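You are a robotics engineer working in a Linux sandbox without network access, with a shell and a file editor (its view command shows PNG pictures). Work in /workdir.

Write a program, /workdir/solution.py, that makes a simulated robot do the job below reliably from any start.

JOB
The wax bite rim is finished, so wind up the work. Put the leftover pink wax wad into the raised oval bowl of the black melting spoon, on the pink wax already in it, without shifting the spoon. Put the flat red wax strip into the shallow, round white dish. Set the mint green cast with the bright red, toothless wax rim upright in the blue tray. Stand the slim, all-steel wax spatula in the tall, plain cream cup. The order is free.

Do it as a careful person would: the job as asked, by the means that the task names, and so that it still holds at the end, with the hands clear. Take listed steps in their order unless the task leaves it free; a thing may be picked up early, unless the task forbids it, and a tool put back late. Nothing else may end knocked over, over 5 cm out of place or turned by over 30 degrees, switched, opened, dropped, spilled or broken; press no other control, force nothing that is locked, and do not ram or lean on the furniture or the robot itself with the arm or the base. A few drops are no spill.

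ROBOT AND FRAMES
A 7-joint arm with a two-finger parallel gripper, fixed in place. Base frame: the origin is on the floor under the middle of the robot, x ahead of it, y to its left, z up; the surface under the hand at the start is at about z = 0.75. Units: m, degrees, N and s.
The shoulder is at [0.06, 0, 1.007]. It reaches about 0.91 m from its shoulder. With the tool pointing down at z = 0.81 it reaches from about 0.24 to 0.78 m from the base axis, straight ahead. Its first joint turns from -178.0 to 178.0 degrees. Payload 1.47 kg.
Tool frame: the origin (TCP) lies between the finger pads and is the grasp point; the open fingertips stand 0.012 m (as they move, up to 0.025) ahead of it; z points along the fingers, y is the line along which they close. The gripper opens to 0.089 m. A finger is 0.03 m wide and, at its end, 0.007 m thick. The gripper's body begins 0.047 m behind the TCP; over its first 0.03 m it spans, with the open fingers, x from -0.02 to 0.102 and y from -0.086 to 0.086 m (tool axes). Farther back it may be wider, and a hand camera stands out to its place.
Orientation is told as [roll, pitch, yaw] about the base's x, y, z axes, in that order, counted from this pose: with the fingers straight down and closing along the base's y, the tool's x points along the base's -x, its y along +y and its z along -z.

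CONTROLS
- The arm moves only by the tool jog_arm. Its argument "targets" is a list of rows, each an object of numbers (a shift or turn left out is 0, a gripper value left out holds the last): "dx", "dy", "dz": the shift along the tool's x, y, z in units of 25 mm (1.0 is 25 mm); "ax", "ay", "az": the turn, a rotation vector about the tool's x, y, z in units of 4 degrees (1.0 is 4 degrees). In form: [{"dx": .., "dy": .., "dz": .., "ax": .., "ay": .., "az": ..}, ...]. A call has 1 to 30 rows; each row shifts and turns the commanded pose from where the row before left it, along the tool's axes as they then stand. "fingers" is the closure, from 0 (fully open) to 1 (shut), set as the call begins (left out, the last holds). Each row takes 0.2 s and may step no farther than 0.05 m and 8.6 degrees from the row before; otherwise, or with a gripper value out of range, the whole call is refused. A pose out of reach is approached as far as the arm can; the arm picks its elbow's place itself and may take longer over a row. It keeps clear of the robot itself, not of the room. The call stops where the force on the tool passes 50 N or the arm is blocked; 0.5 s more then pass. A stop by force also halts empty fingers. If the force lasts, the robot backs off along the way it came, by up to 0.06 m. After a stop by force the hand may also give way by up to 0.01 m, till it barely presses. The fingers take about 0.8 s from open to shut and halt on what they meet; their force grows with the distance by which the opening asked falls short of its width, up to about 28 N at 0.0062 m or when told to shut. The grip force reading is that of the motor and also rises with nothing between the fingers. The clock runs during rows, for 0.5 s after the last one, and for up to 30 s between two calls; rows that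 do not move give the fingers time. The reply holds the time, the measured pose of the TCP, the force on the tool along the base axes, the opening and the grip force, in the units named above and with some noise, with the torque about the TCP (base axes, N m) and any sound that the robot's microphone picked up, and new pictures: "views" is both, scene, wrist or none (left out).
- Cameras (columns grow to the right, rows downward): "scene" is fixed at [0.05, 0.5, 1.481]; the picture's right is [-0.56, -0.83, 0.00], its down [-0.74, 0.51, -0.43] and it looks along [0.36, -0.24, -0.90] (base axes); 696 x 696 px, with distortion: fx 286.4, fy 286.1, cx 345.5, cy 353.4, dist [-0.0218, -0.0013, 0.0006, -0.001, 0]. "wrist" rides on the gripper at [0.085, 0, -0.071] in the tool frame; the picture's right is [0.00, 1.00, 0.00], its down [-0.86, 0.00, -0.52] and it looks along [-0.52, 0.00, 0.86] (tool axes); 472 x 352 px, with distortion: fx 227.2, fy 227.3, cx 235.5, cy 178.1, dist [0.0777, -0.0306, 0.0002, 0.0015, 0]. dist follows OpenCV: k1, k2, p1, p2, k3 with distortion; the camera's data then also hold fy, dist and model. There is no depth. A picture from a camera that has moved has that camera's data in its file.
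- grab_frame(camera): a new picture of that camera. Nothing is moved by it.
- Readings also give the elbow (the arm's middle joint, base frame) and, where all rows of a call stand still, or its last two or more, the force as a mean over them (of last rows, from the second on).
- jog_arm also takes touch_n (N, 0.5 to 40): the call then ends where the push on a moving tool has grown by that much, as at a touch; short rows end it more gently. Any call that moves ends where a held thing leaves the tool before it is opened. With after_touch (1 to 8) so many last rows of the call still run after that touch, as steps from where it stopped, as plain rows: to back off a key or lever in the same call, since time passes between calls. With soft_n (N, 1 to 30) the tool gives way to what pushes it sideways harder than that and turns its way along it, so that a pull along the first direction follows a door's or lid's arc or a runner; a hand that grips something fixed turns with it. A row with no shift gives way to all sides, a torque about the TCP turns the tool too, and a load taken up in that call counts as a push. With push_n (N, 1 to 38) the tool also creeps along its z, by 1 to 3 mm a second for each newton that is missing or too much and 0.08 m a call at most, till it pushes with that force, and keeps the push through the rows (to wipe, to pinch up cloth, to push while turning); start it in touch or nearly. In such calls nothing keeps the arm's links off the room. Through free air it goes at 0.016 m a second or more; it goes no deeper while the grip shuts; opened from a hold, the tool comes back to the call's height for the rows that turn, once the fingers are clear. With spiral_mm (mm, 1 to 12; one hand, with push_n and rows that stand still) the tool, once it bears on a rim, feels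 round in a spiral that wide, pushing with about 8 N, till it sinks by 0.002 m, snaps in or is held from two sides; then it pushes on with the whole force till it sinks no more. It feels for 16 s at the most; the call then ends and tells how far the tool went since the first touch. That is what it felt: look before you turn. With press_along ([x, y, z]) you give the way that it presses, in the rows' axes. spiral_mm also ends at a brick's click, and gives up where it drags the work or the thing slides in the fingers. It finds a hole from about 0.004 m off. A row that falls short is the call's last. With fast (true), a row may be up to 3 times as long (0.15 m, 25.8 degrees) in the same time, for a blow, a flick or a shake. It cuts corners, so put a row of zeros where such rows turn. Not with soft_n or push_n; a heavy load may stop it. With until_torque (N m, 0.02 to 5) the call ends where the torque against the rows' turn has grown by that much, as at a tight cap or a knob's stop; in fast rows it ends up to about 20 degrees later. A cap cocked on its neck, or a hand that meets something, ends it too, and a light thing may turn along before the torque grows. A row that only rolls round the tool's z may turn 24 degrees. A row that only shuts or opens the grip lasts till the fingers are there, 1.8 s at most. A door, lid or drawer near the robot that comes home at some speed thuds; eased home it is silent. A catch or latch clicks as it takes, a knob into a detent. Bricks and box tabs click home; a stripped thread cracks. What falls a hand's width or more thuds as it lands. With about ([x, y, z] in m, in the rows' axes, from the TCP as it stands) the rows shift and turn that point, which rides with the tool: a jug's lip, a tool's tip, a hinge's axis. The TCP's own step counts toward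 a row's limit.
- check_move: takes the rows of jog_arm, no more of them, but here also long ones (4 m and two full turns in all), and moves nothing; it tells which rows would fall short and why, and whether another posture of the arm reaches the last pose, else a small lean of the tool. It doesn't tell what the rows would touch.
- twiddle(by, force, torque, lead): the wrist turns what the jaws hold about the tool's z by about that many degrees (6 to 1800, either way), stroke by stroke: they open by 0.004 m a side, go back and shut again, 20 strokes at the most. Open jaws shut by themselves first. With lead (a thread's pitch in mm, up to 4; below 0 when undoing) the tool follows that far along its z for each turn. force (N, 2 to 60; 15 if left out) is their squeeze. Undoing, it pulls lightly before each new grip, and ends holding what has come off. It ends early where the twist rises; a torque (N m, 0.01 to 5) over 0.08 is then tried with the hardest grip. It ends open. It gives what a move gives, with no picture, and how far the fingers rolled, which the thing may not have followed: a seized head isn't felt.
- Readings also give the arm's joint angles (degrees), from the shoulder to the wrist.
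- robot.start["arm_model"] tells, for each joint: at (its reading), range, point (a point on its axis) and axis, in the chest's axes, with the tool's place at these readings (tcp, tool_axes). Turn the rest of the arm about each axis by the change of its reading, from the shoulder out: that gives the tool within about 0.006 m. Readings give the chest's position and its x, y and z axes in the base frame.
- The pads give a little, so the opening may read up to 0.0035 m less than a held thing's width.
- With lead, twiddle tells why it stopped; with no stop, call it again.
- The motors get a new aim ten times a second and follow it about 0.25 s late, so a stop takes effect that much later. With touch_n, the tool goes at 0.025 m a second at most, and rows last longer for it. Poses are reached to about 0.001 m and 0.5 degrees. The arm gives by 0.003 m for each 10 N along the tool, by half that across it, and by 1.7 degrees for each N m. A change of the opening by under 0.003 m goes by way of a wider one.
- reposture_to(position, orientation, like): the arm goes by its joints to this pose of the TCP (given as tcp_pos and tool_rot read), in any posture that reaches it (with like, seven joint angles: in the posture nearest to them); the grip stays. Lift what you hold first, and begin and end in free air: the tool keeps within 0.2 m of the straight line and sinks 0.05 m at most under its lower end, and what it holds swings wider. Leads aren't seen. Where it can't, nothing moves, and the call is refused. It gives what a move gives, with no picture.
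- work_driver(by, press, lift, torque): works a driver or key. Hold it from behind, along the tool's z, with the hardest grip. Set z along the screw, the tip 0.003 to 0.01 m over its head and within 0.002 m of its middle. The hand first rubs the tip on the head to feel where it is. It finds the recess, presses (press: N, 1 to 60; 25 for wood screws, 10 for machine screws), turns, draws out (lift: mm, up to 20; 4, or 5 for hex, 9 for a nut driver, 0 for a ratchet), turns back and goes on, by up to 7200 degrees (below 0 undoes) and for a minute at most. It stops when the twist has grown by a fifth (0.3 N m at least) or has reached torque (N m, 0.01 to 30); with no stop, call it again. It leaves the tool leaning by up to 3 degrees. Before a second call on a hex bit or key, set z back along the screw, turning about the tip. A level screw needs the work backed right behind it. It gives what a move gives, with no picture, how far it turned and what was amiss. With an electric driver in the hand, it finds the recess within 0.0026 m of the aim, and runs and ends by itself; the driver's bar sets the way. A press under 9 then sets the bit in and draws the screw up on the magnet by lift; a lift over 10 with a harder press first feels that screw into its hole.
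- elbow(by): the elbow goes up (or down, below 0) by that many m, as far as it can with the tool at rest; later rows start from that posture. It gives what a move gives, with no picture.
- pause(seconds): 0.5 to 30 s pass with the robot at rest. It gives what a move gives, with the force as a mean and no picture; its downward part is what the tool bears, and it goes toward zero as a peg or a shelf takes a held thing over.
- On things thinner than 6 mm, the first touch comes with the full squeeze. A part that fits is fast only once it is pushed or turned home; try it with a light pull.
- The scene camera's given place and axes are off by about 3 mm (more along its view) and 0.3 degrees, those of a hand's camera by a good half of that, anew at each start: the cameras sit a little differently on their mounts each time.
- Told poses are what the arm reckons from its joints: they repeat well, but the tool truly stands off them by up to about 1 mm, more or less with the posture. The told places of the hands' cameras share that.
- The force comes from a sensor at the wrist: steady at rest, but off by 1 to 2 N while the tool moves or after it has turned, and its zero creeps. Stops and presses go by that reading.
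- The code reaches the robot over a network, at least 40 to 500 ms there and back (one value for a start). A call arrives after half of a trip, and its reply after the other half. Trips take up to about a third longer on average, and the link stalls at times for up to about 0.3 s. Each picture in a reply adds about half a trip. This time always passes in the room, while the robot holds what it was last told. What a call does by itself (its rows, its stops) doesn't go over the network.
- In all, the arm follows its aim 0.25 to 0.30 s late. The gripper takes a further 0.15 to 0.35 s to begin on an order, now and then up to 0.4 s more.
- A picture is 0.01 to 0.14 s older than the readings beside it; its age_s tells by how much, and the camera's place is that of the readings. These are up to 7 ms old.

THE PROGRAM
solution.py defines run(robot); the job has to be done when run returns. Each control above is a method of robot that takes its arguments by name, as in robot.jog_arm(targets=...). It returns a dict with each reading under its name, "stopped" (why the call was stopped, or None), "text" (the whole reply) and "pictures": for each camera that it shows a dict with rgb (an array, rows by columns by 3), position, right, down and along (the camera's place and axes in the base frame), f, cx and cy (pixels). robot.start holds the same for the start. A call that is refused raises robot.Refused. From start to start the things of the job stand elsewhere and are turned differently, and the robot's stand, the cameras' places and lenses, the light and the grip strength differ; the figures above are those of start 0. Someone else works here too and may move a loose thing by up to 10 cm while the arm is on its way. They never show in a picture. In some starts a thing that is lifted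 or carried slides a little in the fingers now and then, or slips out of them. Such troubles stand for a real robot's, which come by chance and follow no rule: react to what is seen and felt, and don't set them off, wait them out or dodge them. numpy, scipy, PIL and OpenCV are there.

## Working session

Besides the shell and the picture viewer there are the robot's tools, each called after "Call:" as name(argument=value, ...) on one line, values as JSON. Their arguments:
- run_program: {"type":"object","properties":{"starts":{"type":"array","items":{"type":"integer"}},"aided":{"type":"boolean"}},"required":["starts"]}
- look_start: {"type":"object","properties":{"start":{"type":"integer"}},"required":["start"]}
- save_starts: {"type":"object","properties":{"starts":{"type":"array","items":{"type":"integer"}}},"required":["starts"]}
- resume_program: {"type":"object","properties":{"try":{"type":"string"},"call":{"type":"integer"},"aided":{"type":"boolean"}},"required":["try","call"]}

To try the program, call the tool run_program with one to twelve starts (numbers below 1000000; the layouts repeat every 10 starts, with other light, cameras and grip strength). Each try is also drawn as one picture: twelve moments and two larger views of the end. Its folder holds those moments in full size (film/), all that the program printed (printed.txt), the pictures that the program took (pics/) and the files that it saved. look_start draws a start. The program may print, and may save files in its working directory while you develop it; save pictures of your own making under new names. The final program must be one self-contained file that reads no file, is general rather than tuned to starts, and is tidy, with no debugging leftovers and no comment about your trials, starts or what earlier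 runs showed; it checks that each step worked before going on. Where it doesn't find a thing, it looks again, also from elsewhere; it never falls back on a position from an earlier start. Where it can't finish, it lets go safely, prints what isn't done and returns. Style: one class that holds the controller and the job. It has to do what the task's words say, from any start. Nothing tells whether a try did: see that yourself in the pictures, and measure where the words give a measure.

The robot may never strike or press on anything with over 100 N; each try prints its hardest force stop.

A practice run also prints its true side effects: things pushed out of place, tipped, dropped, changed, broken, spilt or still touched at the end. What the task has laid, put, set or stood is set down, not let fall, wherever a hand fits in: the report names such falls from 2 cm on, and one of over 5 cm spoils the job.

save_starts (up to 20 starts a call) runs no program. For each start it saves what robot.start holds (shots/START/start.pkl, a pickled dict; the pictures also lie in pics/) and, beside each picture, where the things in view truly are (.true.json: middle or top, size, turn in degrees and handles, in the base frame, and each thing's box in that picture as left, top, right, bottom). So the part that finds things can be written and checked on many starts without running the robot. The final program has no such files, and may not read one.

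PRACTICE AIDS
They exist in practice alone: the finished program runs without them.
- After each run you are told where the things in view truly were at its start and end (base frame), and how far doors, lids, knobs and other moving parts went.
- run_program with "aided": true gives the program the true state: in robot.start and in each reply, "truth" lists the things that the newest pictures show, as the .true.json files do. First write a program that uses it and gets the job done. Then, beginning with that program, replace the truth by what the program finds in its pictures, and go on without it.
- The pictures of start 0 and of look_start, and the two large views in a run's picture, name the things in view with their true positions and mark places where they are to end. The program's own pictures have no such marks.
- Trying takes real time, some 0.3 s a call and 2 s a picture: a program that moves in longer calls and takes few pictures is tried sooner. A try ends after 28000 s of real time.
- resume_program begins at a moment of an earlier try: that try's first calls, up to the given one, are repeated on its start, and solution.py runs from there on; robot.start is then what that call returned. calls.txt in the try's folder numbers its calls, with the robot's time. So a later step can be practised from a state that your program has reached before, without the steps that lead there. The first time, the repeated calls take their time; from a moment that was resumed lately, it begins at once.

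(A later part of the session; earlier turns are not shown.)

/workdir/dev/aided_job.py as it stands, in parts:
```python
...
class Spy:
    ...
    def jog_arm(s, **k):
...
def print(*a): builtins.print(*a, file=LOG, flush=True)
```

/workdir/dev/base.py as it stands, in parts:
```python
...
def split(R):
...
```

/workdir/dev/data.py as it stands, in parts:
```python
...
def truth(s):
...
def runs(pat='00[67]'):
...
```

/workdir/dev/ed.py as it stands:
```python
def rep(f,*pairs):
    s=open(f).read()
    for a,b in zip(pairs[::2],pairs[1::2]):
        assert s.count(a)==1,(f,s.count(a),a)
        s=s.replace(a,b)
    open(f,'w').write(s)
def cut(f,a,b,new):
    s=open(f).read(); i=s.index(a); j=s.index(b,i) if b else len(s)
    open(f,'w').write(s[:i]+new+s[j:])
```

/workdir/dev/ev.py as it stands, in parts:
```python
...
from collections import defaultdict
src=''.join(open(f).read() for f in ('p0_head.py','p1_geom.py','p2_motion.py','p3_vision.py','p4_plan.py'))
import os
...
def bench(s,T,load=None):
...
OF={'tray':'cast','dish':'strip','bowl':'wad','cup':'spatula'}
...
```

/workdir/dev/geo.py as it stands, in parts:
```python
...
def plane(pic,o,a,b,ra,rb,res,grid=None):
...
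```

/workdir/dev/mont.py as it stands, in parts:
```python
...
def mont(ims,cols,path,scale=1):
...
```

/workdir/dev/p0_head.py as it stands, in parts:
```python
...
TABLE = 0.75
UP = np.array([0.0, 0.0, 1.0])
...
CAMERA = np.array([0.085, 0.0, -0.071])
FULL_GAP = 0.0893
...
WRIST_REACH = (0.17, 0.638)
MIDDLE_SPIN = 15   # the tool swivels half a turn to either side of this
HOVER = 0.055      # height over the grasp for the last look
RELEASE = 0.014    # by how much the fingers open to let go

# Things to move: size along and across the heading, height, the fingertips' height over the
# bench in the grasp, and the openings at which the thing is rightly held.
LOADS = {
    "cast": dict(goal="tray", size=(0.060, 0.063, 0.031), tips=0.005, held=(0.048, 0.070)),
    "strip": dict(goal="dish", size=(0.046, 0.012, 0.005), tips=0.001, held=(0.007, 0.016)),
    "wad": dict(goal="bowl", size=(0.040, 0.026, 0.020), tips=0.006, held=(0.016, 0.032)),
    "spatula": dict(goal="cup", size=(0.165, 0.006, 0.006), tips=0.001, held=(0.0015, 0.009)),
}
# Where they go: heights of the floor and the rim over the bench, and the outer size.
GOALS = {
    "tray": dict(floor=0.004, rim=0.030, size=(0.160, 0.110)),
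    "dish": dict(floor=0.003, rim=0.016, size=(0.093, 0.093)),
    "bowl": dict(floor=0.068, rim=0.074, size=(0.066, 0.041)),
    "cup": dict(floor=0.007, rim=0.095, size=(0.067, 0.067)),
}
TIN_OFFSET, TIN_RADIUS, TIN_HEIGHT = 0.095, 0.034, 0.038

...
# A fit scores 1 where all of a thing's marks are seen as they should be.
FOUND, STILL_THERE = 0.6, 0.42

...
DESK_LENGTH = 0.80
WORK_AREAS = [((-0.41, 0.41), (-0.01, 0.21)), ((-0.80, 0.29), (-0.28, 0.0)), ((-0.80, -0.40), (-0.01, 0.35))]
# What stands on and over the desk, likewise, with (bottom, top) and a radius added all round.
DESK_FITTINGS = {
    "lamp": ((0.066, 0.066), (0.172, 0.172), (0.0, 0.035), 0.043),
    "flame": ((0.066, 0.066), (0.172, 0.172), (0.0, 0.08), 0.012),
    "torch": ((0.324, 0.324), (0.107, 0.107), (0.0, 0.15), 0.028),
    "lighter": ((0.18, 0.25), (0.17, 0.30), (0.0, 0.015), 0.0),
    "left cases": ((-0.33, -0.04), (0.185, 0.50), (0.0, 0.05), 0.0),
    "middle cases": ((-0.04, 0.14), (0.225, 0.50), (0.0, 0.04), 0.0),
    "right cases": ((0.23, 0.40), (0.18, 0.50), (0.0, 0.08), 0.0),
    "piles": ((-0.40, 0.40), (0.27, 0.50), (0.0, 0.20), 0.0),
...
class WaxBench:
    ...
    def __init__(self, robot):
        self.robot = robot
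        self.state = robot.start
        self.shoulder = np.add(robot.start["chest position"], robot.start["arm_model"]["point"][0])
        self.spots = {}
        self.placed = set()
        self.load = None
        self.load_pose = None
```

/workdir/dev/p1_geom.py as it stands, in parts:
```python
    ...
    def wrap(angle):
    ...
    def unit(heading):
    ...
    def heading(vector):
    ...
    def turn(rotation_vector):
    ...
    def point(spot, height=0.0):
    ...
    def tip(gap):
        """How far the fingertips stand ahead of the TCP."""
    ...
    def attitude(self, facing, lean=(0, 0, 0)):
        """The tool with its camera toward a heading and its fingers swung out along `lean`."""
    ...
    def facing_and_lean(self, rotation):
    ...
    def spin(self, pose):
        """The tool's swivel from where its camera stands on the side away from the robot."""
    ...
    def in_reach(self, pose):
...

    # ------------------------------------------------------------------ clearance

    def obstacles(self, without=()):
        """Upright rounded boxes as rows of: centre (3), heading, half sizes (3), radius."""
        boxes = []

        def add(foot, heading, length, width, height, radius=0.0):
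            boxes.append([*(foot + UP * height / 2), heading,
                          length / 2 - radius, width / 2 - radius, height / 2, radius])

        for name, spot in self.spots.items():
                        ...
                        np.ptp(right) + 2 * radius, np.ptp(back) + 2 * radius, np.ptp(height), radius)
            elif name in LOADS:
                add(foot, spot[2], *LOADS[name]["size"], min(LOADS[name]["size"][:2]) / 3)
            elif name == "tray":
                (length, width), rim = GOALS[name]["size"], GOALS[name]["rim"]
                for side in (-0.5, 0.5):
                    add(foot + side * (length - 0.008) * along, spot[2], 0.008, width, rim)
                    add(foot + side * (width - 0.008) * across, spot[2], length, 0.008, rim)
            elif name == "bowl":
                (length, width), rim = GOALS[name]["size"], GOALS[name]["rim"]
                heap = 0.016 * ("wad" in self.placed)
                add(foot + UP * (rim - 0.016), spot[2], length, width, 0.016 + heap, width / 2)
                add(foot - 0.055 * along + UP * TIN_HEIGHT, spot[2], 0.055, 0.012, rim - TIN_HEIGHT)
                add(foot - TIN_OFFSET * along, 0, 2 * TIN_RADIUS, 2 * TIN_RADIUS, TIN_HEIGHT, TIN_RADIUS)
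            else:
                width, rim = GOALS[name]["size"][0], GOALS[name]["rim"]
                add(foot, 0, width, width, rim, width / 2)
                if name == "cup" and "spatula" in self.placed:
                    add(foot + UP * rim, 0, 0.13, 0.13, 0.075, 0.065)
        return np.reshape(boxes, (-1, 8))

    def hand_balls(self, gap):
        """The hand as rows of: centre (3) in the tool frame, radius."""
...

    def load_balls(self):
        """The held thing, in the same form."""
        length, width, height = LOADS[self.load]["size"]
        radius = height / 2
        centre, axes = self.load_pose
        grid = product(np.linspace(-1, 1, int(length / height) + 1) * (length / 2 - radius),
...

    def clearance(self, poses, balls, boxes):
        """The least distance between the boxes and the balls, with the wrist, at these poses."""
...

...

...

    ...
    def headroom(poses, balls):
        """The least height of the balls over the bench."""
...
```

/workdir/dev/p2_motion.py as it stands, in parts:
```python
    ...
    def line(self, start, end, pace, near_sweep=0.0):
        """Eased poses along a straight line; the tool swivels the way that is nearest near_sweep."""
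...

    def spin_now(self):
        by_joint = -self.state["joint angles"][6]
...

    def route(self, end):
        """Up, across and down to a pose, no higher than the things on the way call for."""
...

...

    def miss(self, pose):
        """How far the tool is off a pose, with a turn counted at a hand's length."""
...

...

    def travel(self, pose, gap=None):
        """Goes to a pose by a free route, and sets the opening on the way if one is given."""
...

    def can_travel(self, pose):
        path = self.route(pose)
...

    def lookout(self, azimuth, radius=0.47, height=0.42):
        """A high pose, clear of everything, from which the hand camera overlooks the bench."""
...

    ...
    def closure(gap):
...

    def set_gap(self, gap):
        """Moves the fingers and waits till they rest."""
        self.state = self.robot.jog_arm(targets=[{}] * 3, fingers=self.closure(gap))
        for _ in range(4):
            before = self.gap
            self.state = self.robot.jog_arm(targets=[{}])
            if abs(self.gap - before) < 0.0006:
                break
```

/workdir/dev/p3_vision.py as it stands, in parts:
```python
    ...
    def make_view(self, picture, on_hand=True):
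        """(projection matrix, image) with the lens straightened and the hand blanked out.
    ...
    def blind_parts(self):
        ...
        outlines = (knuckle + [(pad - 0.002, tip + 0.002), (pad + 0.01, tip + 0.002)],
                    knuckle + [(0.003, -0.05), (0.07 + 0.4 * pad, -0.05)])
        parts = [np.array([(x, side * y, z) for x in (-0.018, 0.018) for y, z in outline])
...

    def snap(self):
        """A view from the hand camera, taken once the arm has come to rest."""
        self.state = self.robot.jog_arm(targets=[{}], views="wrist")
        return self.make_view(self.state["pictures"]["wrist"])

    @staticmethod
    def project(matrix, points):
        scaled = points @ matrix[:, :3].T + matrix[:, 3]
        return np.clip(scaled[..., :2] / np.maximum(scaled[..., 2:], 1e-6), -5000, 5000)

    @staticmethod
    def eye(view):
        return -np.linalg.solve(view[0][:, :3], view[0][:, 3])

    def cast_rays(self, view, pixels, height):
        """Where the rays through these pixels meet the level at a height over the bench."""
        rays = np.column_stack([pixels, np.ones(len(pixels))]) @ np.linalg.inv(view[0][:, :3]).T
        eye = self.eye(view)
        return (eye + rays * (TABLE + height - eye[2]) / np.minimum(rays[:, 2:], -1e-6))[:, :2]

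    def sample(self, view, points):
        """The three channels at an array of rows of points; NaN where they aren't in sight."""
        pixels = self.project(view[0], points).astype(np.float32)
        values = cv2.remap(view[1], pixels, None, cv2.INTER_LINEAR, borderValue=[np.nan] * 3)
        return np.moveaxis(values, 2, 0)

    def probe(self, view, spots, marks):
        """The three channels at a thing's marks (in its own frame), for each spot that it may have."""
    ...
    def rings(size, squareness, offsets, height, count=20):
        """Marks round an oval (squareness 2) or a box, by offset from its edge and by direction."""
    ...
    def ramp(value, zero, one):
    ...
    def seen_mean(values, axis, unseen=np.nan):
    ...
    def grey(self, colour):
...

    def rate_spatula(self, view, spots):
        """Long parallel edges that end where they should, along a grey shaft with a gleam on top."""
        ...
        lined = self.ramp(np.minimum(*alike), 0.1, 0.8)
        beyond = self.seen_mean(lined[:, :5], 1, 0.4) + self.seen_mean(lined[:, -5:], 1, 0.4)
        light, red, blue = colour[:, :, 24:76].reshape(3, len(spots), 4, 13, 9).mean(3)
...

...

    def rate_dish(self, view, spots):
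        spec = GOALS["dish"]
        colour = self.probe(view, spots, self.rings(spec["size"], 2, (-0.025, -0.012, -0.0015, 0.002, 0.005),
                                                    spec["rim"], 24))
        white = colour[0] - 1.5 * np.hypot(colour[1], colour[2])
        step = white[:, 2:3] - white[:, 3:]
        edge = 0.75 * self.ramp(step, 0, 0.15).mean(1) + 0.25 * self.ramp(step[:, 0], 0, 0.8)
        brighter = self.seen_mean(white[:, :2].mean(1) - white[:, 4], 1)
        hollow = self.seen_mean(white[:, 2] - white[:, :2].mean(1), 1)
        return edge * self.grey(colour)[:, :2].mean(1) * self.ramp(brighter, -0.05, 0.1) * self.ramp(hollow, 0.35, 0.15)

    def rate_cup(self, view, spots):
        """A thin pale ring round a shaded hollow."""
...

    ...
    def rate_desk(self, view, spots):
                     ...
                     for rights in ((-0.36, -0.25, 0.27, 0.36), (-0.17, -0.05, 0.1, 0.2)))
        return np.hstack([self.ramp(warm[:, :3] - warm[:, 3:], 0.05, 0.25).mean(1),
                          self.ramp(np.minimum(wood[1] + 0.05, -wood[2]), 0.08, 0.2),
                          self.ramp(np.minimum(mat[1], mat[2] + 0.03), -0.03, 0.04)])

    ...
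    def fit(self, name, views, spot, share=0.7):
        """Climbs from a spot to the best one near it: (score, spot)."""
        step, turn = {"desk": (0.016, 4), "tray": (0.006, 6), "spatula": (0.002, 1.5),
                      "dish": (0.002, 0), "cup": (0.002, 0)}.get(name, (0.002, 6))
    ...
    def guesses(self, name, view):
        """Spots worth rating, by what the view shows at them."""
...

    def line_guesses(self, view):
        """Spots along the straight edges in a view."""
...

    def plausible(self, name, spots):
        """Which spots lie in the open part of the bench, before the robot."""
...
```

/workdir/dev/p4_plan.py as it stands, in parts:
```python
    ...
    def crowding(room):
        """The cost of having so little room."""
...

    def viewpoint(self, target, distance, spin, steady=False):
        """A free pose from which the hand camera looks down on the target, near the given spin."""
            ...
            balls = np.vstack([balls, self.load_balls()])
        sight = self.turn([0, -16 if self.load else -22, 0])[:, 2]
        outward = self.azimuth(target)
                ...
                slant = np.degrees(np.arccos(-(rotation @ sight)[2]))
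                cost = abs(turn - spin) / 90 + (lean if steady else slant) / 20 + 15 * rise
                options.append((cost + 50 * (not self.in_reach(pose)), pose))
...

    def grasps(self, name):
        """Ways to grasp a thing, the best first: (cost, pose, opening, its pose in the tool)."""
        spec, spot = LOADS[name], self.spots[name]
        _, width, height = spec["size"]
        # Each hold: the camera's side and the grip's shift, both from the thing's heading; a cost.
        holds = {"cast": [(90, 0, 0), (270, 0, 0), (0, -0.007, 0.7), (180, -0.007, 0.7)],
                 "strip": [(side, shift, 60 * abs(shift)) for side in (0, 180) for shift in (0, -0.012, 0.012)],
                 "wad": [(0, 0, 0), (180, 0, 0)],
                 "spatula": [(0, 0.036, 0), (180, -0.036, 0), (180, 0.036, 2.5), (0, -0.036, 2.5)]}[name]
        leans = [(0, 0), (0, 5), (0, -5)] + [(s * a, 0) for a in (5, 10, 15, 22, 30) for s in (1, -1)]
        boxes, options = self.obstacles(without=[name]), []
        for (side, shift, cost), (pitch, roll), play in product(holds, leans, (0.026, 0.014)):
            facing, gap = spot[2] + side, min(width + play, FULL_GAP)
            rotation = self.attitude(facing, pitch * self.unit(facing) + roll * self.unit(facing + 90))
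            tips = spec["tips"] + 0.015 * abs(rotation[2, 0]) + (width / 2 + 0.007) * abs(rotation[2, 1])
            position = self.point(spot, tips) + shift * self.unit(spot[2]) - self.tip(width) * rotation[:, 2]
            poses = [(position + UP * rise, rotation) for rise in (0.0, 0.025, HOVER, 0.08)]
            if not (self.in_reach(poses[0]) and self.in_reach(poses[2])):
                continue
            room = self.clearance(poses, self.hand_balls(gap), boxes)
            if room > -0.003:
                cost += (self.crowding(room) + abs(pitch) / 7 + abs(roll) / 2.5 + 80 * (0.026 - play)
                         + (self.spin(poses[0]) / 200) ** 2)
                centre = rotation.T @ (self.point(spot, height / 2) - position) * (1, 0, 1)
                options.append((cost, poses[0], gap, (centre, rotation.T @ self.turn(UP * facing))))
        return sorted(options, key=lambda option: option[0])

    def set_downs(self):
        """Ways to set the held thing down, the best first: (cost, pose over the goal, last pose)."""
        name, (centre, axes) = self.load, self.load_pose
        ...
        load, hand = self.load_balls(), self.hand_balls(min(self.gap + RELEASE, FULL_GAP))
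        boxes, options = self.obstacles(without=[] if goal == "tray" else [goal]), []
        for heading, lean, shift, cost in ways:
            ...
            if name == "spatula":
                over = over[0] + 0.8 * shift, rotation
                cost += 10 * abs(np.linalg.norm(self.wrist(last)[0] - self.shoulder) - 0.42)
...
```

View /tmp/a.png

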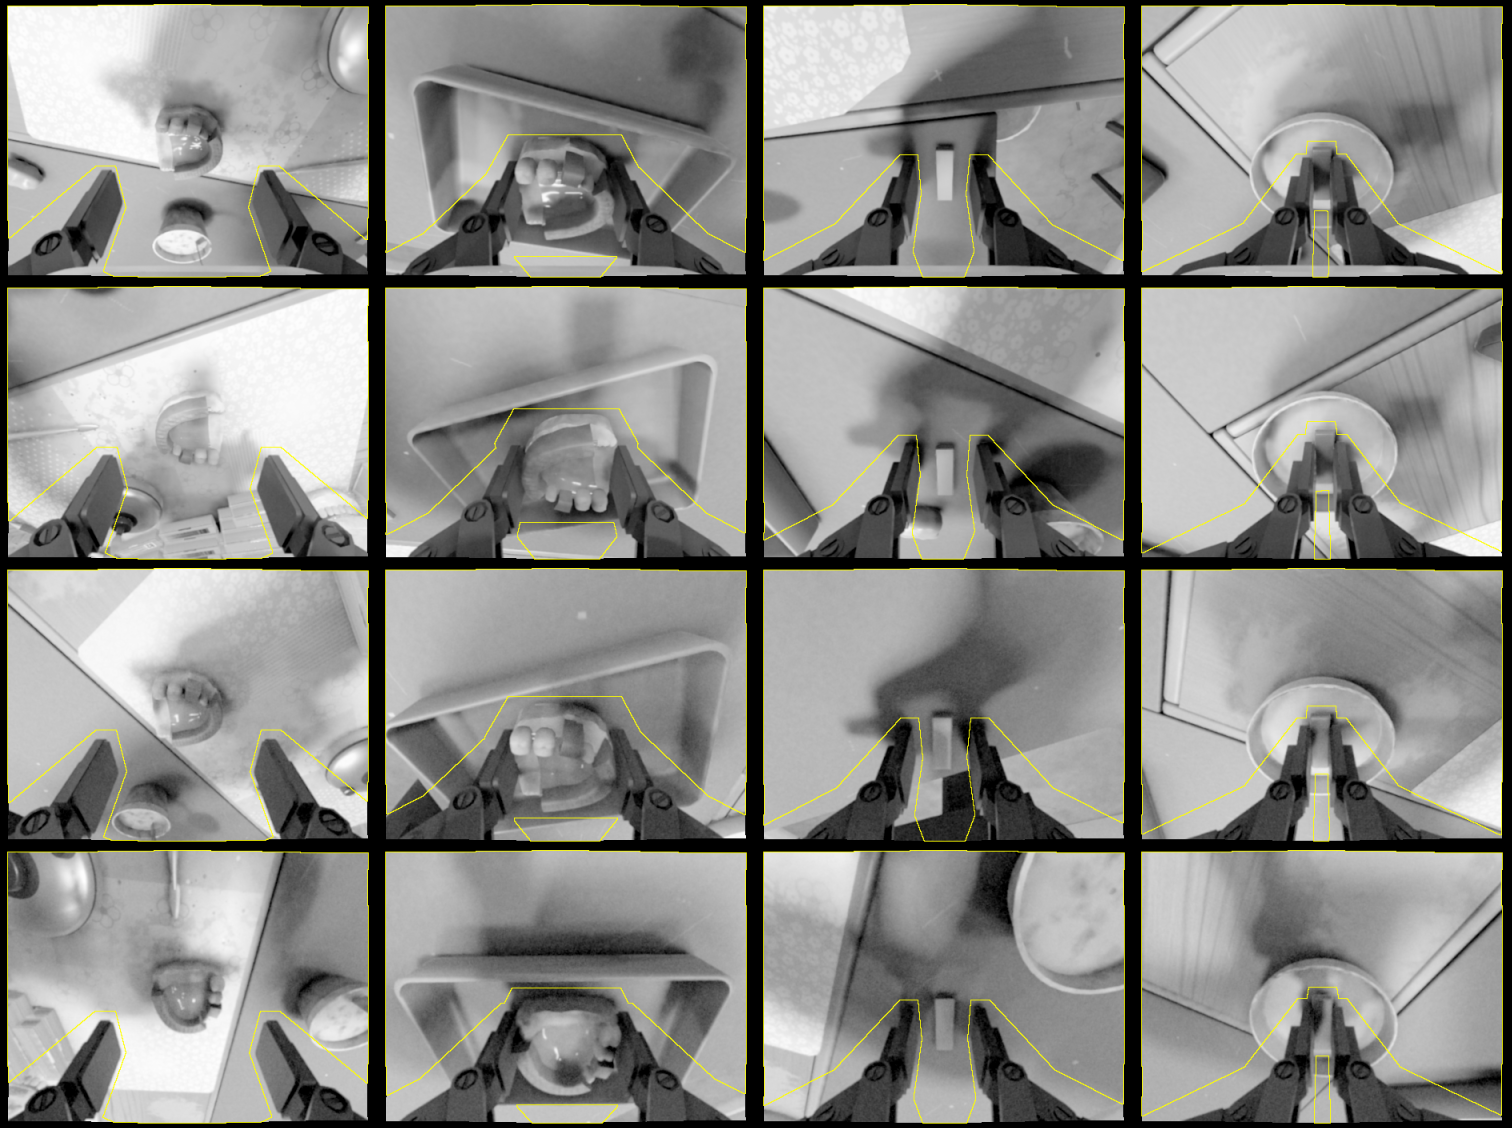

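```bash
cd /workdir/dev && mkdir -p old && cp p*.py old/ && python3 - <<'E'
from ed import *
# ---------------- head
cut('p0_head.py','HOVER = 0.055','# Where they go','''HOVER = 0.055      # height over the grasp for the last look
RELEASE = 0.014    # by how much the fingers open to let go
ROUNDS, ATTEMPTS = 3, 6

# Things to move: size along and across the heading, height, and the fingertips' height over the
# bench in the grasp. Each hold is the camera's side and the grip's shift, both counted from the
# thing's heading, and a cost; a skewed grip turns the thing straight as it shuts.
LOADS = {
    "cast": dict(goal="tray", size=(0.060, 0.063, 0.031), tips=0.005, skews=(0,),
                 holds=[(90, 0, 0), (270, 0, 0), (0, -0.007, 0.7), (180, -0.007, 0.7)]),
    "strip": dict(goal="dish", size=(0.046, 0.012, 0.005), tips=0.0, skews=(0, -12, 12, -24, 24),
                  holds=[(side, shift, 70 * abs(shift)) for side in (0, 180)
                         for shift in (0, -0.01, 0.01, -0.019, 0.019)]),
    "wad": dict(goal="bowl", size=(0.040, 0.026, 0.020), tips=0.005, skews=(0, -15, 15),
                holds=[(0, 0, 0), (180, 0, 0), (90, 0, 4), (270, 0, 4)]),
    "spatula": dict(goal="cup", size=(0.165, 0.006, 0.006), tips=0.0, skews=(0,),
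                    holds=[(0, 0.04, 0), (180, -0.04, 0), (180, 0.04, 2.5), (0, -0.04, 2.5)]),
}
''')
rep('p0_head.py','floor=0.007, rim=0.095','floor=0.005, rim=0.095','TIN_HEIGHT = 0.095,','TIN_HEIGHT = 0.094,',
'FOUND, STILL_THERE = 0.6, 0.42','LIKELY, FOUND, SURE = 0.42, 0.58, 0.8\nTHINGS = ("cast", "tray", "bowl", "cup", "dish", "wad", "strip", "spatula")   # the plainest first',
'''DESK_FITTINGS = {
    "lamp": ((0.066, 0.066), (0.172, 0.172), (0.0, 0.035), 0.043),
    "flame": ((0.066, 0.066), (0.172, 0.172), (0.0, 0.08), 0.012),
    "torch": ((0.324, 0.324), (0.107, 0.107), (0.0, 0.15), 0.028),''','''DESK_FITTINGS = {
    "lamp": ((0.062, 0.062), (0.168, 0.168), (0.0, 0.035), 0.043),
    "flame": ((0.062, 0.062), (0.168, 0.168), (0.0, 0.08), 0.012),
    "torch": ((0.32, 0.32), (0.103, 0.103), (0.0, 0.15), 0.028),''',
'''        self.load_pose = None
''','''        self.load_pose = None
        self.grasp = None
''')
s=open('p0_head.py').read().replace('0.185, 0.50','0.18, 0.50').replace('0.225, 0.50','0.22, 0.50'); open('p0_head.py','w').write(s)
# ---------------- geometry
cut('p1_geom.py','    # ------------------------------------------------------------------ clearance','    def obstacles','''    def on_bench(self, places, margin=0.0):
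        """Which places lie in the open part of the bench, by a margin."""
        desk = self.spots["desk"]
        right, back = np.moveaxis((places[..., :2] - desk[:2]) @ self.turn(UP * desk[2])[:2, :2], -1, 0)
        return np.any([(a + margin < right) & (right < b - margin) & (c + margin < back) & (back < d - margin)
                       for (a, b), (c, d) in WORK_AREAS], axis=0)

    def lies_in(self, name, holder):
        """Whether a thing's outline is within the rim of the tray or the dish."""
        if holder not in self.spots:
            return False
        spot, middle = self.spots[name], self.spots[holder]
        outline = self.rings(LOADS[name]["size"], 2, [0], 0)[0] @ self.turn(UP * spot[2]).T + self.point(spot)
        local = ((outline - self.point(middle)) @ self.turn(UP * middle[2]))[:, :2] / GOALS[holder]["size"]
        return np.linalg.norm(local, np.inf if holder == "tray" else 2, axis=1).max() < 0.47

    def ground(self, name):
        """The height over the bench of what a thing lies on."""
        return sum(GOALS[holder]["floor"] for holder in ("tray", "dish") if self.lies_in(name, holder))

    # ------------------------------------------------------------------ clearance

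''')
cut('p1_geom.py','            elif name == "bowl":','        return np.reshape(boxes','''            elif name == "dish":
                (width, _), rim = GOALS[name]["size"], GOALS[name]["rim"]
                for side in range(0, 360, 30):
                    add(foot + (width / 2 - 0.003) * self.unit(side), side, 0.006, width / 4, rim)
            elif name == "bowl":
                (length, width), rim = GOALS[name]["size"], GOALS[name]["rim"]
                heap = 0.016 * ("wad" in self.placed)
                add(foot + UP * (rim - 0.016), spot[2], length, width, 0.016 + heap, width / 2)
                add(foot - 0.055 * along + UP * TIN_HEIGHT, spot[2], 0.055, 0.012, rim - TIN_HEIGHT)
                add(foot - TIN_OFFSET * along, 0, 2 * TIN_RADIUS, 2 * TIN_RADIUS, TIN_HEIGHT, TIN_RADIUS)
            else:
                (width, _), rim = GOALS[name]["size"], GOALS[name]["rim"]
                add(foot, 0, width, width, rim, width / 2)
                if "spatula" in self.placed:
                    add(foot + UP * rim, 0, 0.13, 0.13, 0.075, 0.065)
''')
cut('p1_geom.py','    def clearance','    @staticmethod\n    def headroom','''    @staticmethod
    def outside(a, b):
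        """The signed distance from a corner's solid, given the distances beyond its two faces."""
        return np.hypot(np.maximum(a, 0), np.maximum(b, 0)) + np.minimum(np.maximum(a, b), 0)

    def distances(self, points, boxes):
        """How far each point is beside each box, and how far over or under it."""
        x, y, z = np.moveaxis(points[..., None, :] - boxes[:, :3], -1, 0)
        cos, sin = np.cos(np.radians(boxes[:, 3])), np.sin(np.radians(boxes[:, 3]))
        level = self.outside(abs(x * cos + y * sin) - boxes[:, 4], abs(y * cos - x * sin) - boxes[:, 5])
        return level - boxes[:, 7], abs(z) - boxes[:, 6]

    def clearance(self, poses, balls, boxes):
        """The least distance between the boxes and the balls, with the wrist, at these poses."""
        centres = []
        for pose in poses:
            wrist, across = self.wrist(pose)
            centres += [pose[0] + balls[:, :3] @ pose[1].T, wrist + np.outer((-0.06, 0, 0.06), across)]
        radii = np.tile(np.append(balls[:, 3], [0.052] * 3), len(poses))
        return (self.outside(*self.distances(np.vstack(centres), boxes)) - radii[:, None]).min(initial=np.inf)

''')
rep('p1_geom.py','''    def load_balls(self):''','''    def all_balls(self):
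        """The hand with what it holds, or else at any opening."""
        if self.load:
            return np.vstack([self.hand_balls(self.gap), self.load_balls()])
        return np.vstack([self.hand_balls(FULL_GAP), self.hand_balls(0.02)])

    def load_balls(self):''')
# ---------------- motion
cut('p2_motion.py','    def route','    def miss','''    def detour(self, start, end):
        """The sideways bend that best keeps a load over bare bench, where a slip does no harm."""
        normal = self.unit(self.heading(end - start) + 90)
        bends = np.array([np.outer((0, a, (a + b) / 2, b, 0), normal)
                          for a, b in product(np.linspace(-0.18, 0.18, 13), repeat=2)])
        tracks = np.linspace(start, end, 41) + [self.spread(bend, 41) for bend in bends]
        boxes = self.obstacles(without=[LOADS[self.load]["goal"]])
        beside = self.distances(tracks, boxes)[0].min(-1) - LOADS[self.load]["size"][1] / 2
        radius = np.linalg.norm((tracks - self.shoulder)[..., :2], axis=2)
        risk = (self.ramp(beside, 0.035, -0.005) + ~self.on_bench(tracks, 0.06) + 3 * ~self.on_bench(tracks, 0.03)
                + 3 * (radius > max(radius[0, 0], radius[0, -1], 0.62) + 0.01))
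        lengths = np.linalg.norm(np.diff(tracks, axis=1), axis=2)
        return bends[(lengths * (1 + 10 * risk[:, 1:])).sum(1).argmin()]

    @staticmethod
    def spread(knots, count):
        """So many evenly spaced values along a chain of vectors."""
        shares = np.linspace(0, len(knots) - 1, count)
        return np.transpose([np.interp(shares, range(len(knots)), values) for values in knots.T])

    def route(self, end):
        """Up, across and down to a pose, no higher than the things on the way call for."""
        start, pace = self.pose, 0.7 if self.load else 1.0
        sweep = self.spin(end) - self.spin_now() + self.wrap(self.azimuth(end[0]) - self.azimuth(start[0]))
        balls, boxes = self.all_balls(), self.obstacles()
        inward = np.outer((0, -0.7, -1, -0.7, 0), self.unit(self.azimuth((start[0] + end[0]) / 2)))
        ways = list(product(np.arange(0.04, 0.36, 0.02), np.multiply.outer((0, 0.05, 0.1), inward)))
        if self.load:
            ways = list(product(np.arange(0.05, 0.15, 0.015), [self.detour(start[0], end[0])])) + ways
        best = None
        for level, bend in ways:
            first, last = ((p + UP * max(0.0, TABLE + level - p[2]), r) for p, r in (start, end))
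            across = self.line(first, last, pace, sweep, bend)
            stretch = max(np.linalg.norm(self.wrist(p)[0] - self.shoulder) for p in across)
            room = min(self.clearance(across, balls, boxes), self.headroom(across, balls),
                       WRIST_REACH[1] + 0.02 - stretch)
            if best is None or room > best[0] + 0.001:
                best = room, first, across, last
            if room >= 0.015:
                break
        _, first, across, last = best
        rise = self.line(start, first, pace) if first[0][2] > start[0][2] else []
        sink = self.line(last, end, pace) if last[0][2] > end[0][2] else []
        return rise + across + sink

    def jog(self, rows, **options):
        """One call of jog_arm. Where the fingers have met, the load is taken to lie under the hand."""
        self.state = self.robot.jog_arm(targets=rows, **options)
        if self.load and self.gap < 0.001:
            self.lose_load()

    def lose_load(self):
        (position, rotation), (centre, axes) = self.pose, self.load_pose
        self.spots[self.load] = np.append((position + rotation @ centre)[:2], self.heading(rotation @ axes[:, 0]))
        self.load = None

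    def follow(self, poses, **options):
        """Runs through the poses. Returns whether the last one was reached with nothing amiss."""
        rows, load = [], self.load
        for row in self.rows([self.pose] + poses):
            parts = int(max(np.linalg.norm([row[k + a] for a in "xyz"]) for k in "da") / 1.99) + 1
            rows += [{key: value / parts for key, value in row.items()}] * parts
        for first in range(0, len(rows), 30):
            self.jog(rows[first:first + 30], **options)
            if self.state["stopped"] or self.load != load:
                return False
        return self.miss(poses[-1]) < 0.012

''')
cut('p2_motion.py','    def line','    def spin_now','''    def line(self, start, end, pace, near_sweep=0.0, bend=np.zeros((2, 3))):
        """Eased poses along a line; the tool swivels the way that is nearest near_sweep."""
        (facing, lean), (end_facing, end_lean) = (self.facing_and_lean(p[1]) for p in (start, end))
        sweep = near_sweep + self.wrap(end_facing - facing - near_sweep)
        knots = np.linspace(start[0], end[0], len(bend)) + bend
        steps = int(max(np.linalg.norm(np.diff(knots, axis=0), axis=1).sum() / 0.045,
                        (abs(sweep) + np.linalg.norm(end_lean - lean)) / 7.8) / pace) + 1
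        positions, shares = self.spread(knots, 2 * steps + 1), np.linspace(0, 1, 2 * steps + 1)
        return [(positions[i], self.attitude(facing + shares[i] * sweep, lean + shares[i] * (end_lean - lean)))
                for i in (*range(1, 2 * steps, 2), 2 * steps)]

''')
cut('p2_motion.py','    def lookout','            try:','''    def lookout(self, azimuth, radius=0.52):
        """A high pose, clear of everything, from which the hand camera overlooks the bench."""
        rotation = self.attitude(azimuth, 30 * self.unit(azimuth))
        return self.point(self.shoulder, 0.43) + radius * self.unit(azimuth) - rotation @ CAMERA, rotation

    def right_elbow(self):
        """Where the elbow has drifted to the side, brings it back on top, high over the bench."""
        azimuth = self.azimuth(self.pose[0])
        if abs(self.state["joint angles"][2]) > 55 and self.travel(self.lookout(azimuth)):
''')
cut('p2_motion.py','    def set_gap',None,'''    def set_gap(self, gap):
        """Moves the fingers and waits till they rest."""
        self.jog([{}] * 3, fingers=self.closure(gap))
        for _ in range(4):
            before = self.gap
            self.jog([{}])
            if abs(self.gap - before) < 0.0006:
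                break

''')
cut('p2_motion.py','    def travel','    def can_travel','''    def travel(self, pose):
        """Goes to a pose by a free route. An empty hand opens on the way."""
        return self.follow(self.route(pose), **({} if self.load else {"fingers": 0.0}))

''')
# ---------------- planning
cut('p4_plan.py','    def viewpoint','        sight = self.turn','''    def viewpoint(self, target, distance, spin):
        """A free pose from which the hand camera looks down on the target, near the given spin."""
        balls, boxes = self.all_balls(), self.obstacles()
''')
rep('p4_plan.py','(lean if steady else slant)','(lean if self.load else slant)',
'boxes, options = self.obstacles(without=[] if goal == "tray" else [goal]), []','boxes, options = self.obstacles(without={goal} - {"tray"}), []',
'over = over[0] + 0.8 * shift, rotation','over = over[0] + 0.8 * shift + UP * 0.012, rotation')
cut('p4_plan.py','    def grasps','    def set_downs','''    def grasps(self, name):
        """Ways to grasp a thing, the best first: (cost, pose, opening, width, its pose in the tool)."""
        spec, spot = LOADS[name], self.spots[name]
        foot, along = self.point(spot, self.ground(name)), self.unit(spot[2])
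        leans = [(pitch, 0) for pitch in (0, 5, -5, 10, -10, 15, -15, 22, -22, 30, -30)]
        if spec["tips"]:
            leans += [(0, roll) for roll in (5, -5, 10, -10)]
        boxes, options = self.obstacles(without=[name]), []
        boxes = boxes[self.distances(foot, boxes)[0] < 0.3]
        for (side, shift, cost), skew, (pitch, roll), play in product(spec["holds"], spec["skews"], leans,
                                                                      (0.026, 0.014)):
            facing, width = spot[2] + side + skew, spec["size"][side % 180 == 0]
            gap = min(width + play + 0.0005 * abs(skew), FULL_GAP)
            rotation = self.attitude(facing, pitch * self.unit(facing) + roll * self.unit(facing + 90))
            tips = spec["tips"] + 0.015 * abs(rotation[2, 0]) + (width / 2 + 0.007) * abs(rotation[2, 1])
            position = foot + UP * tips + shift * along - self.tip(width) * rotation[:, 2]
            poses = [(position + UP * rise, rotation) for rise in (0.0, 0.025, HOVER, 0.08)]
            if not (self.in_reach(poses[0]) and self.in_reach(poses[2])):
                continue
            room = self.clearance(poses, self.hand_balls(gap), boxes)
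            if room > -0.003:
                cost += (self.crowding(room) + abs(skew) / 12 + abs(pitch) / 7 + abs(roll) / 2.5
                         + 80 * (0.026 - play) + (self.spin(poses[0]) / 200) ** 2)
                middle = foot + UP * spec["size"][2] / 2 + shift * (along - self.unit(spot[2] + skew))
                held = rotation.T @ (middle - position) * (1, 0, 1), rotation.T @ self.turn(UP * (spot[2] + skew))
                options.append((cost, poses[0], gap, width, held))
        return sorted(options, key=lambda option: option[0])

''')
open('p4_plan.py','a').write('''    def first_in_reach(self, options):
        """The best of a few options whose first pose the arm can get to, without its cost."""
        return next((option[1:] for option in options[:10] if self.can_travel(option[1])), None)

''')
# ---------------- vision
rep('p3_vision.py','(0.07 + 0.4 * pad, -0.05)','(0.06 + 0.55 * pad, -0.05)',
'''        self.state = self.robot.jog_arm(targets=[{}], views="wrist")
        return self.make_view(self.state["pictures"]["wrist"])''','''        self.jog([{}], views=camera)
        return self.make_view(self.state["pictures"][camera], camera == "wrist")''',
'''    def snap(self):
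        """A view from the hand camera, taken''','''    def snap(self, camera="wrist"):
        """A new view, taken''',
'''        return np.hstack([self.ramp(warm[:, :3] - warm[:, 3:], 0.05, 0.25).mean(1),
''','''        (right, _), (back, _), _, radius = DESK_FITTINGS["lamp"]
        lamp = self.probe(view, spots, self.rings([2 * radius] * 2, 2, (-0.003, -0.007, 0.002, 0.007), 0.012)
                          + (right, back, 0))[0]
        return np.hstack([self.ramp(warm[:, :3] - warm[:, 3:], 0.05, 0.25).mean(1),
                          self.ramp(lamp[:, 2:] - lamp[:, :2], 0.1, 0.5).mean(1),
''')
cut('p3_vision.py','    def rate_dish','    def rate_cup','''    def rate_dish(self, view, spots):
        spec = GOALS["dish"]
        marks = self.rings(spec["size"], 2, (-0.018, -0.01, -0.0015, 0.002, 0.005), spec["rim"], 24)
        colour = self.probe(view, spots, marks)
        white = colour[0] - 1.5 * np.hypot(colour[1], colour[2])
        step = white[:, 2:3] - white[:, 3:]
        edge = 0.75 * self.ramp(step, 0, 0.15).mean(1) + 0.25 * self.ramp(step[:, 0], 0, 0.8)
        brighter = self.seen_mean(white[:, :2].mean(1) - white[:, 4], 1)
        return edge * self.grey(colour)[:, :2].mean(1) * self.ramp(brighter, -0.05, 0.1)

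''')
cut('p3_vision.py','    def plausible',None,'''    def plausible(self, name, view, spots):
        """Which spots lie on the open bench, and neither in nor behind another thing."""
        if name == "desk":
            return abs(self.wrap(spots[:, 2] + 90 - self.heading((spots - self.shoulder).T))) < 65
        height = GOALS[name]["rim"] if name in GOALS else LOADS[name]["size"][2]
        tops = spots * (1, 1, 0) + UP * (TABLE + height)
        rays = self.eye(view) - tops
        sight_lines = tops + np.multiply.outer(np.arange(0, 0.1, 0.012), rays / rays[:, 2:])
        contents = [load for load in LOADS if name in GOALS]
        boxes = self.obstacles(without=[name, *contents])
        boxes = boxes[boxes[:, 2] < TABLE + GOALS["cup"]["rim"]]
        free = self.outside(*self.distances(sight_lines, boxes)).min((0, 2), initial=1) > 0.002
        return free & self.on_bench(spots)

    def search(self, name, views):
        """The best fit of a thing, near its last spot if it has one: (score, spot)."""
        last = self.spots.get(name)
        best = (0.0, None) if last is None else self.fit(name, views, last)
        lead = 0.15 * (best[0] > FOUND)
        for view in views:
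            spots = self.guesses(name, view)
            if last is not None:
                spots = spots[np.linalg.norm((spots - last)[:, :2], axis=1) < 0.16]
            elif name != "desk":
                spots = spots[self.on_bench(spots)]
            if not len(spots):
                continue
            scores = self.score(name, [view], spots)
            leading = np.argsort(-scores)[:400]
            spots, scores = spots[leading], scores[leading] * self.plausible(name, view, spots[leading])
            for _ in range(4):
                if scores.max() < 0.25:
                    break
                guess = spots[scores.argmax()]
                scores[np.linalg.norm((spots - guess)[:, :2], axis=1) < 0.02] = 0
                score, spot = self.fit(name, views, guess)
                if score > best[0] + lead and self.plausible(name, view, spot[None])[0]:
                    best, lead = (score, spot), 0
        return best

    def sight(self, name, views, least=FOUND):
        """Notes a thing's spot if the views show it well enough, and returns whether they do."""
        score, spot = self.search(name, views)
        if score > least:
            self.spots[name] = spot
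        return score > least

''')
rep('p0_head.py','WORK_AREAS = [((-0.41, 0.41), (-0.01, 0.21)), ((-0.80, 0.29), (-0.28, 0.0)), ((-0.80, -0.40), (-0.01, 0.35))]',
'WORK_AREAS = [((-0.85, 0.28), (-0.275, 0.21)), ((-0.85, 0.40), (0.0, 0.21)), ((-0.85, -0.40), (-0.275, 0.35))]')
E
tail -c 600 p4_plan.py; python3 dk.py
cat > mk.py <<'E'
from ev import *
I=[]
for run,S in runs():
    T=truth(S[0][1]); d=dict(S)
    for tag,n,h in (('goal bowl','bowl',.07),('check bowl','bowl',.07),('check cup','cup',.095)):
        sp=T[n] if n=='bowl' else T[n]*(1,1,0,1); a=np.append(uv(sp[2]),0); b=-np.append(uv(sp[2]+90),0); r=.05 if n=='bowl' else .08
        I.append(plane(d[tag]['pictures']['wrist'],[sp[0],sp[1],.75+h],a,b,(-r,r),(-r,r),r/100))
mont(I,9,'/tmp/a.png')
E
python3 mk.py
```

```text
            if self.in_reach(last) and self.in_reach(over):
                room = self.clearance([over, last], hand, boxes)
                cost += self.crowding(room) + abs(self.spin(last) - self.spin_now()) / 200
                if room > -0.003:
                    options.append((cost, over, last))
        return sorted(options, key=lambda option: option[0])

    def first_in_reach(self, options):
        """The best of a few options whose first pose the arm can get to, without its cost."""
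        return next((option[1:] for option in options[:10] if self.can_travel(option[1])), None)

006_start0 0.77 [12.  4.  0.] 0.82 [4. 4. 0.] [0.63] [0.65]
006_start11 0.73 [0. 4. 0.] 0.77 [4. 4. 0.] [0.71] [0.61]
007_start10 0.69 [ 0. 12.  0.] 0.81 [4. 4. 0.] [0.55] [0.7]
007_start16 0.71 [-4. -0. -1.] 0.81 [9. 8. 0.] [0.69] [0.67]
007_start18 0.73 [12. -8.  0.] 0.8 [4. 4. 0.] [0.58] [0.7]
007_start19 0.64 [ 0. 24.  1.] 0.8 [4. 4. 0.] [0.46] [0.77]
007_start2 0.76 [8. 0. 0.] 0.74 [4. 4. 0.] [0.65] [0.61]
007_start3 0.7 [12.  8.  1.] 0.81 [4. 8. 0.] [0.56] [0.64]
007_start4 0.65 [4. 8. 1.] 0.75 [4. 4. 0.] [0.58] [0.65]
007_start5 0.79 [4. 0. 0.] 0.76 [4. 4. 0.] [0.78] [0.72]
007_start6 0.76 [0. 4. 0.] 0.76 [4. 4. 0.] [0.69] [0.7]
007_start7 0.71 [12. -4.  1.] 0.81 [4. 4. 0.] [0.63] [0.76]
007_start8 0.7 [ 0.  4. -1.] 0.82 [4. 4. 0.] [0.67] [0.78]
007_start9 0.79 [8. 4. 0.] 0.81 [4. 0. 0.] [0.68] [0.79]
```

View /tmp/a.png

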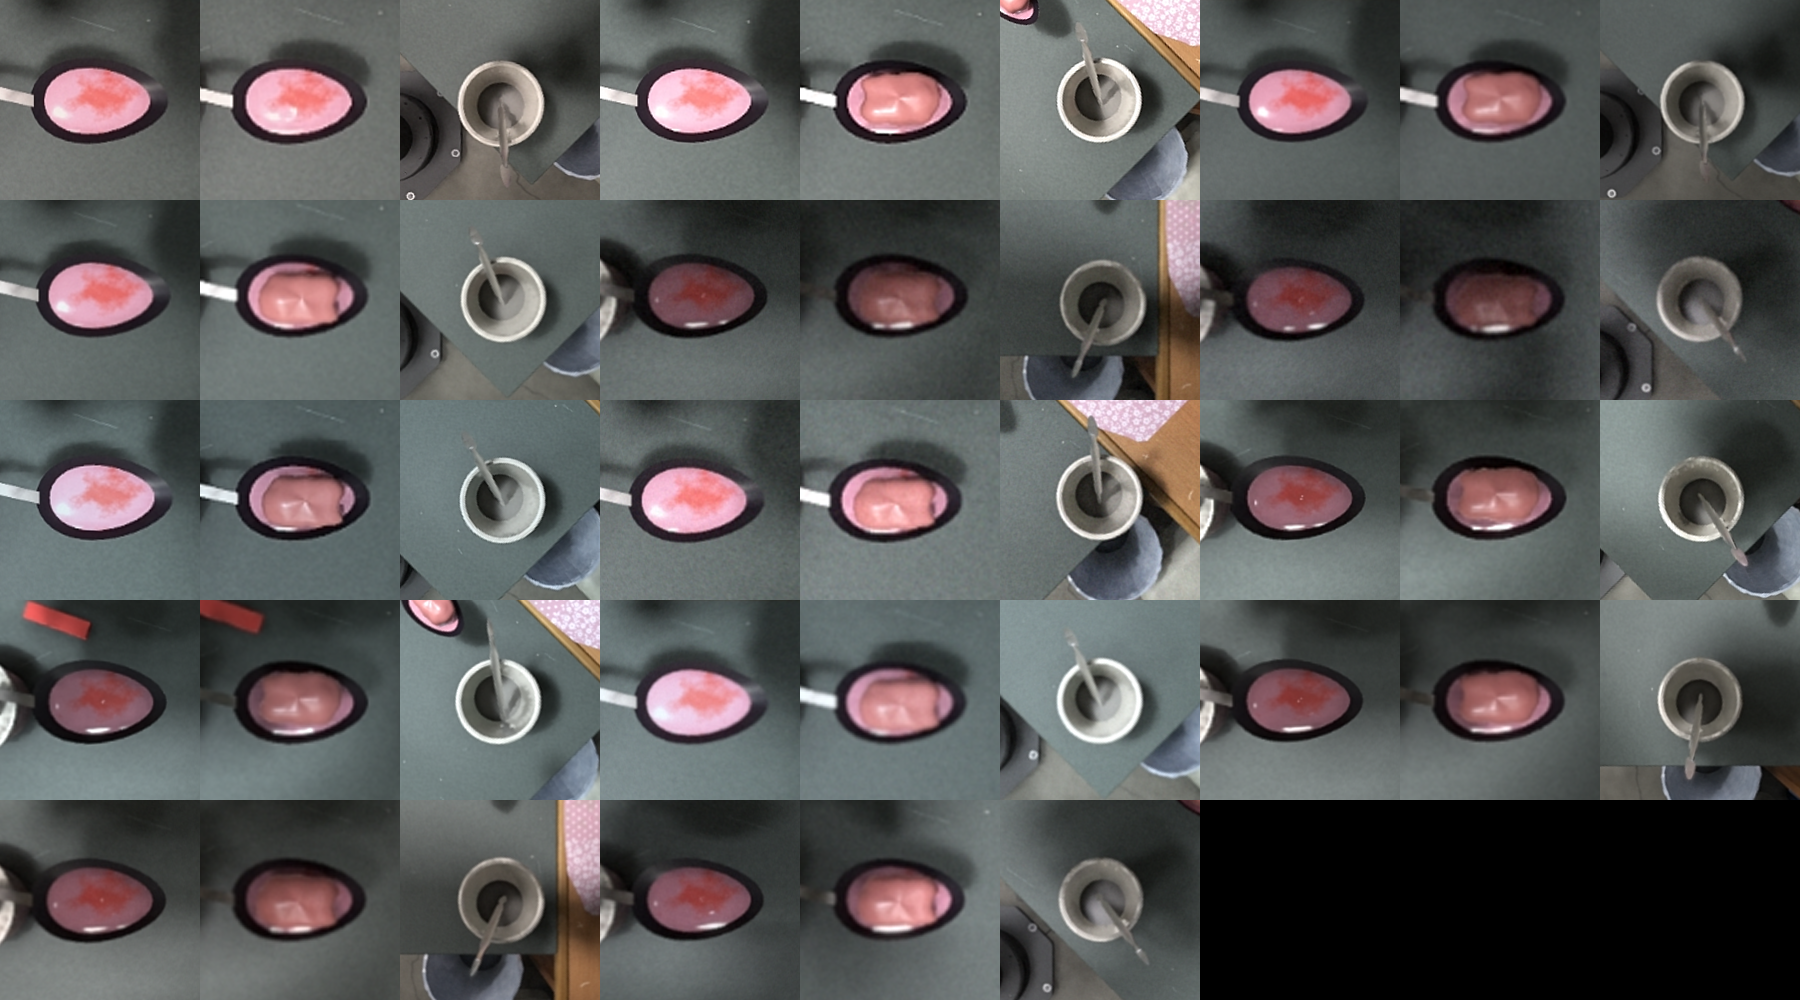

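```bash
cd /workdir/dev && python3 - <<'E'
from ed import *
cut('p3_vision.py','    def rate_spatula','        beyond = self.seen_mean(lined','''    def lined(self, colour):
        """How far the edges run lengthwise, for each second cross-section of a band of marks."""
        slopes = np.diff(colour)
        slopes[1] *= 2
        a = slopes[:, :, 2::2]
        alike = [(2 * a * b).sum((0, 3)) / ((a * a + b * b).sum((0, 3)) + 0.008)
                 for b in (slopes[:, :, 1::2], slopes[:, :, :-1:2])]
        return self.ramp(np.minimum(*alike), 0.1, 0.8)

    def rate_standing(self, view, spots):
        """The spatula as it leans out of the cup, from a spot on the cup's floor."""
        marks = [[(0.36 * z, y, z) for y in np.linspace(-0.0056, 0.0056, 9)] for z in np.linspace(0.03, 0.15, 27)]
        colour = self.probe(view, spots, marks)
        return self.lined(colour) * self.grey(colour)[:, 1::2, 4]

    def rate_spatula(self, view, spots):
        """Long parallel edges that end where they should, along a grey shaft with a gleam on top."""
        marks = [[(x, y, 0.0035) for y in np.linspace(-0.0056, 0.0056, 9)] for x in np.linspace(-0.1, 0.1, 101)]
        colour = self.probe(view, spots, marks)
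        lined = self.lined(colour)
''')
rep('p3_vision.py','"desk": (0.016, 4)','"desk": (0.01, 2)')
E
cat > mk.py <<'E'
from ev import *
from itertools import product
for run,S in runs():
    T=truth(S[0][1]); d=dict(S); out=[]
    for tag in ('goal bowl','check bowl','goal cup','check cup'):
        n=tag.split()[1]; s=d[tag]; w=bench(s,{**T,**truth(s)},OF[n] if 'goal' in tag else None); v=w.make_view(s['pictures']['wrist'])
        sp=w.fit(n,[v],T[n][:3])[1]
        if n=='bowl':
            c=w.probe(v,sp[None],w.rings((.053,.032),2,(-.009,-.006,.012,.02),.07))[:,0]
            out+=[np.nanmedian(c[2,:2])-np.nanmedian(c[2,2:]), (np.nanmedian(c[2,:2])-np.nanmedian(c[2,2:]))/(np.nanmedian(c[1,:2])-np.nanmedian(c[1,2:]))]
        else:
            g=np.array([(*(sp[:2]+y*uv(h+90)),h) for h in range(0,360,4) for y in np.linspace(-.012,.012,9)])
            out.append(w.score('standing',[v],g).max())
    print(run,np.round(out,2))
E
python3 mk.py
```

```text
006_start0 [0.11 0.33 0.11 0.33 0.54 0.69]
006_start11 [0.1  0.37 0.01 0.02 0.58 0.78]
007_start10 [0.13 0.32 0.01 0.03 0.59 0.69]
007_start16 [0.13 0.32 0.01 0.02 0.6  0.76]
007_start18 [0.11 0.23 0.01 0.02 0.52 0.84]
007_start19 [0.12 0.26 0.   0.01 0.27 0.72]
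007_start2 [0.11 0.35 0.01 0.03 0.62 0.72]
007_start3 [0.12 0.32 0.02 0.03 0.54 0.61]
007_start4 [0.11 0.24 0.01 0.02 0.68 0.69]
007_start5 [0.11 0.25 0.01 0.02 0.51 0.85]
007_start6 [0.11 0.36 0.02 0.03 0.58 0.77]
007_start7 [0.12 0.26 0.02 0.03 0.71 0.67]
007_start8 [0.11 0.25 0.01 0.02 0.55 0.81]
007_start9 [0.13 0.27 0.02 0.04 0.36 0.79]
```

```bash
cd /workdir/dev && python3 - <<'E'
from ed import *
cut('p3_vision.py','    def rate_standing','    def rate_spatula','''    def rate_standing(self, view, spots):
        """The spatula as it leans out of the cup: a thin line unlike both its flanks."""
        marks = [[(0.36 * z, y, z) for y in np.linspace(-0.0056, 0.0056, 9)] for z in np.linspace(0.03, 0.15, 27)]
        colour = self.probe(view, spots, marks)
        left, right = (colour[:, :, 1::2, 3:6] - colour[:, :, 1::2, flank, None] for flank in (0, -1))
        apart = self.ramp((left * right).sum(0).max(-1), 0.0005, 0.004)
        return apart * (0.5 + 0.5 * self.lined(colour)) * self.grey(colour)[:, 1::2, 4]

''')
E
cat > mk.py <<'E'
from ev import *
from itertools import product
for run,S in runs():
    T=truth(S[0][1]); out=[]
    for tag,s in S:
        if tag.split()[0] not in('survey','look','check') and tag!='goal cup': continue
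        n='cup'; w=bench(s,{**T,**truth(s)},OF[n] if 'goal' in tag else None); v=w.make_view(s['pictures']['wrist'])
        sc,sp=w.fit(n,[v],T[n][:3],1)
        if sc<.8: continue
        g=np.array([(*(sp[:2]+y*uv(h+90)),h) for h in range(0,360,4) for y in np.linspace(-.012,.012,9)])
        out.append('%s %.2f'%(tag[:2],w.score('standing',[v],g,1).max()))
    print(run,out)
E
python3 mk.py
```

```text
006_start0 ['ch 0.85']
006_start11 ['su 0.52', 'su 0.56', 'su 0.35', 'ch 0.52', 'ch 0.81']
007_start10 ['su 0.95', 'go 0.57', 'ch 0.80']
007_start16 ['su 0.46', 'ch 0.85']
007_start18 ['su 0.40', 'su 0.57', 'ch 0.92']
007_start19 ['su 0.59', 'su 0.46', 'ch 0.67', 'ch 0.71']
007_start2 ['su 0.28', 'su 0.48', 'go 0.37', 'ch 0.82']
007_start3 ['su 0.51', 'su 0.73', 'ch 0.48', 'go 0.45', 'ch 0.70']
007_start4 ['su 0.37', 'su 0.52', 'su 0.31', 'lo 0.66', 'ch 0.81']
007_start5 ['su 0.25', 'su 0.62', 'su 0.44', 'go 0.34', 'ch 0.90']
007_start6 ['su 0.37', 'go 0.37', 'ch 0.77']
007_start7 ['su 0.39', 'ch 0.73']
007_start8 ['su 0.42', 'su 0.71', 'ch 0.89']
007_start9 ['su 0.46', 'su 0.42', 'lo 0.34', 'ch 0.83', 'go 0.42', 'ch 0.69']
```

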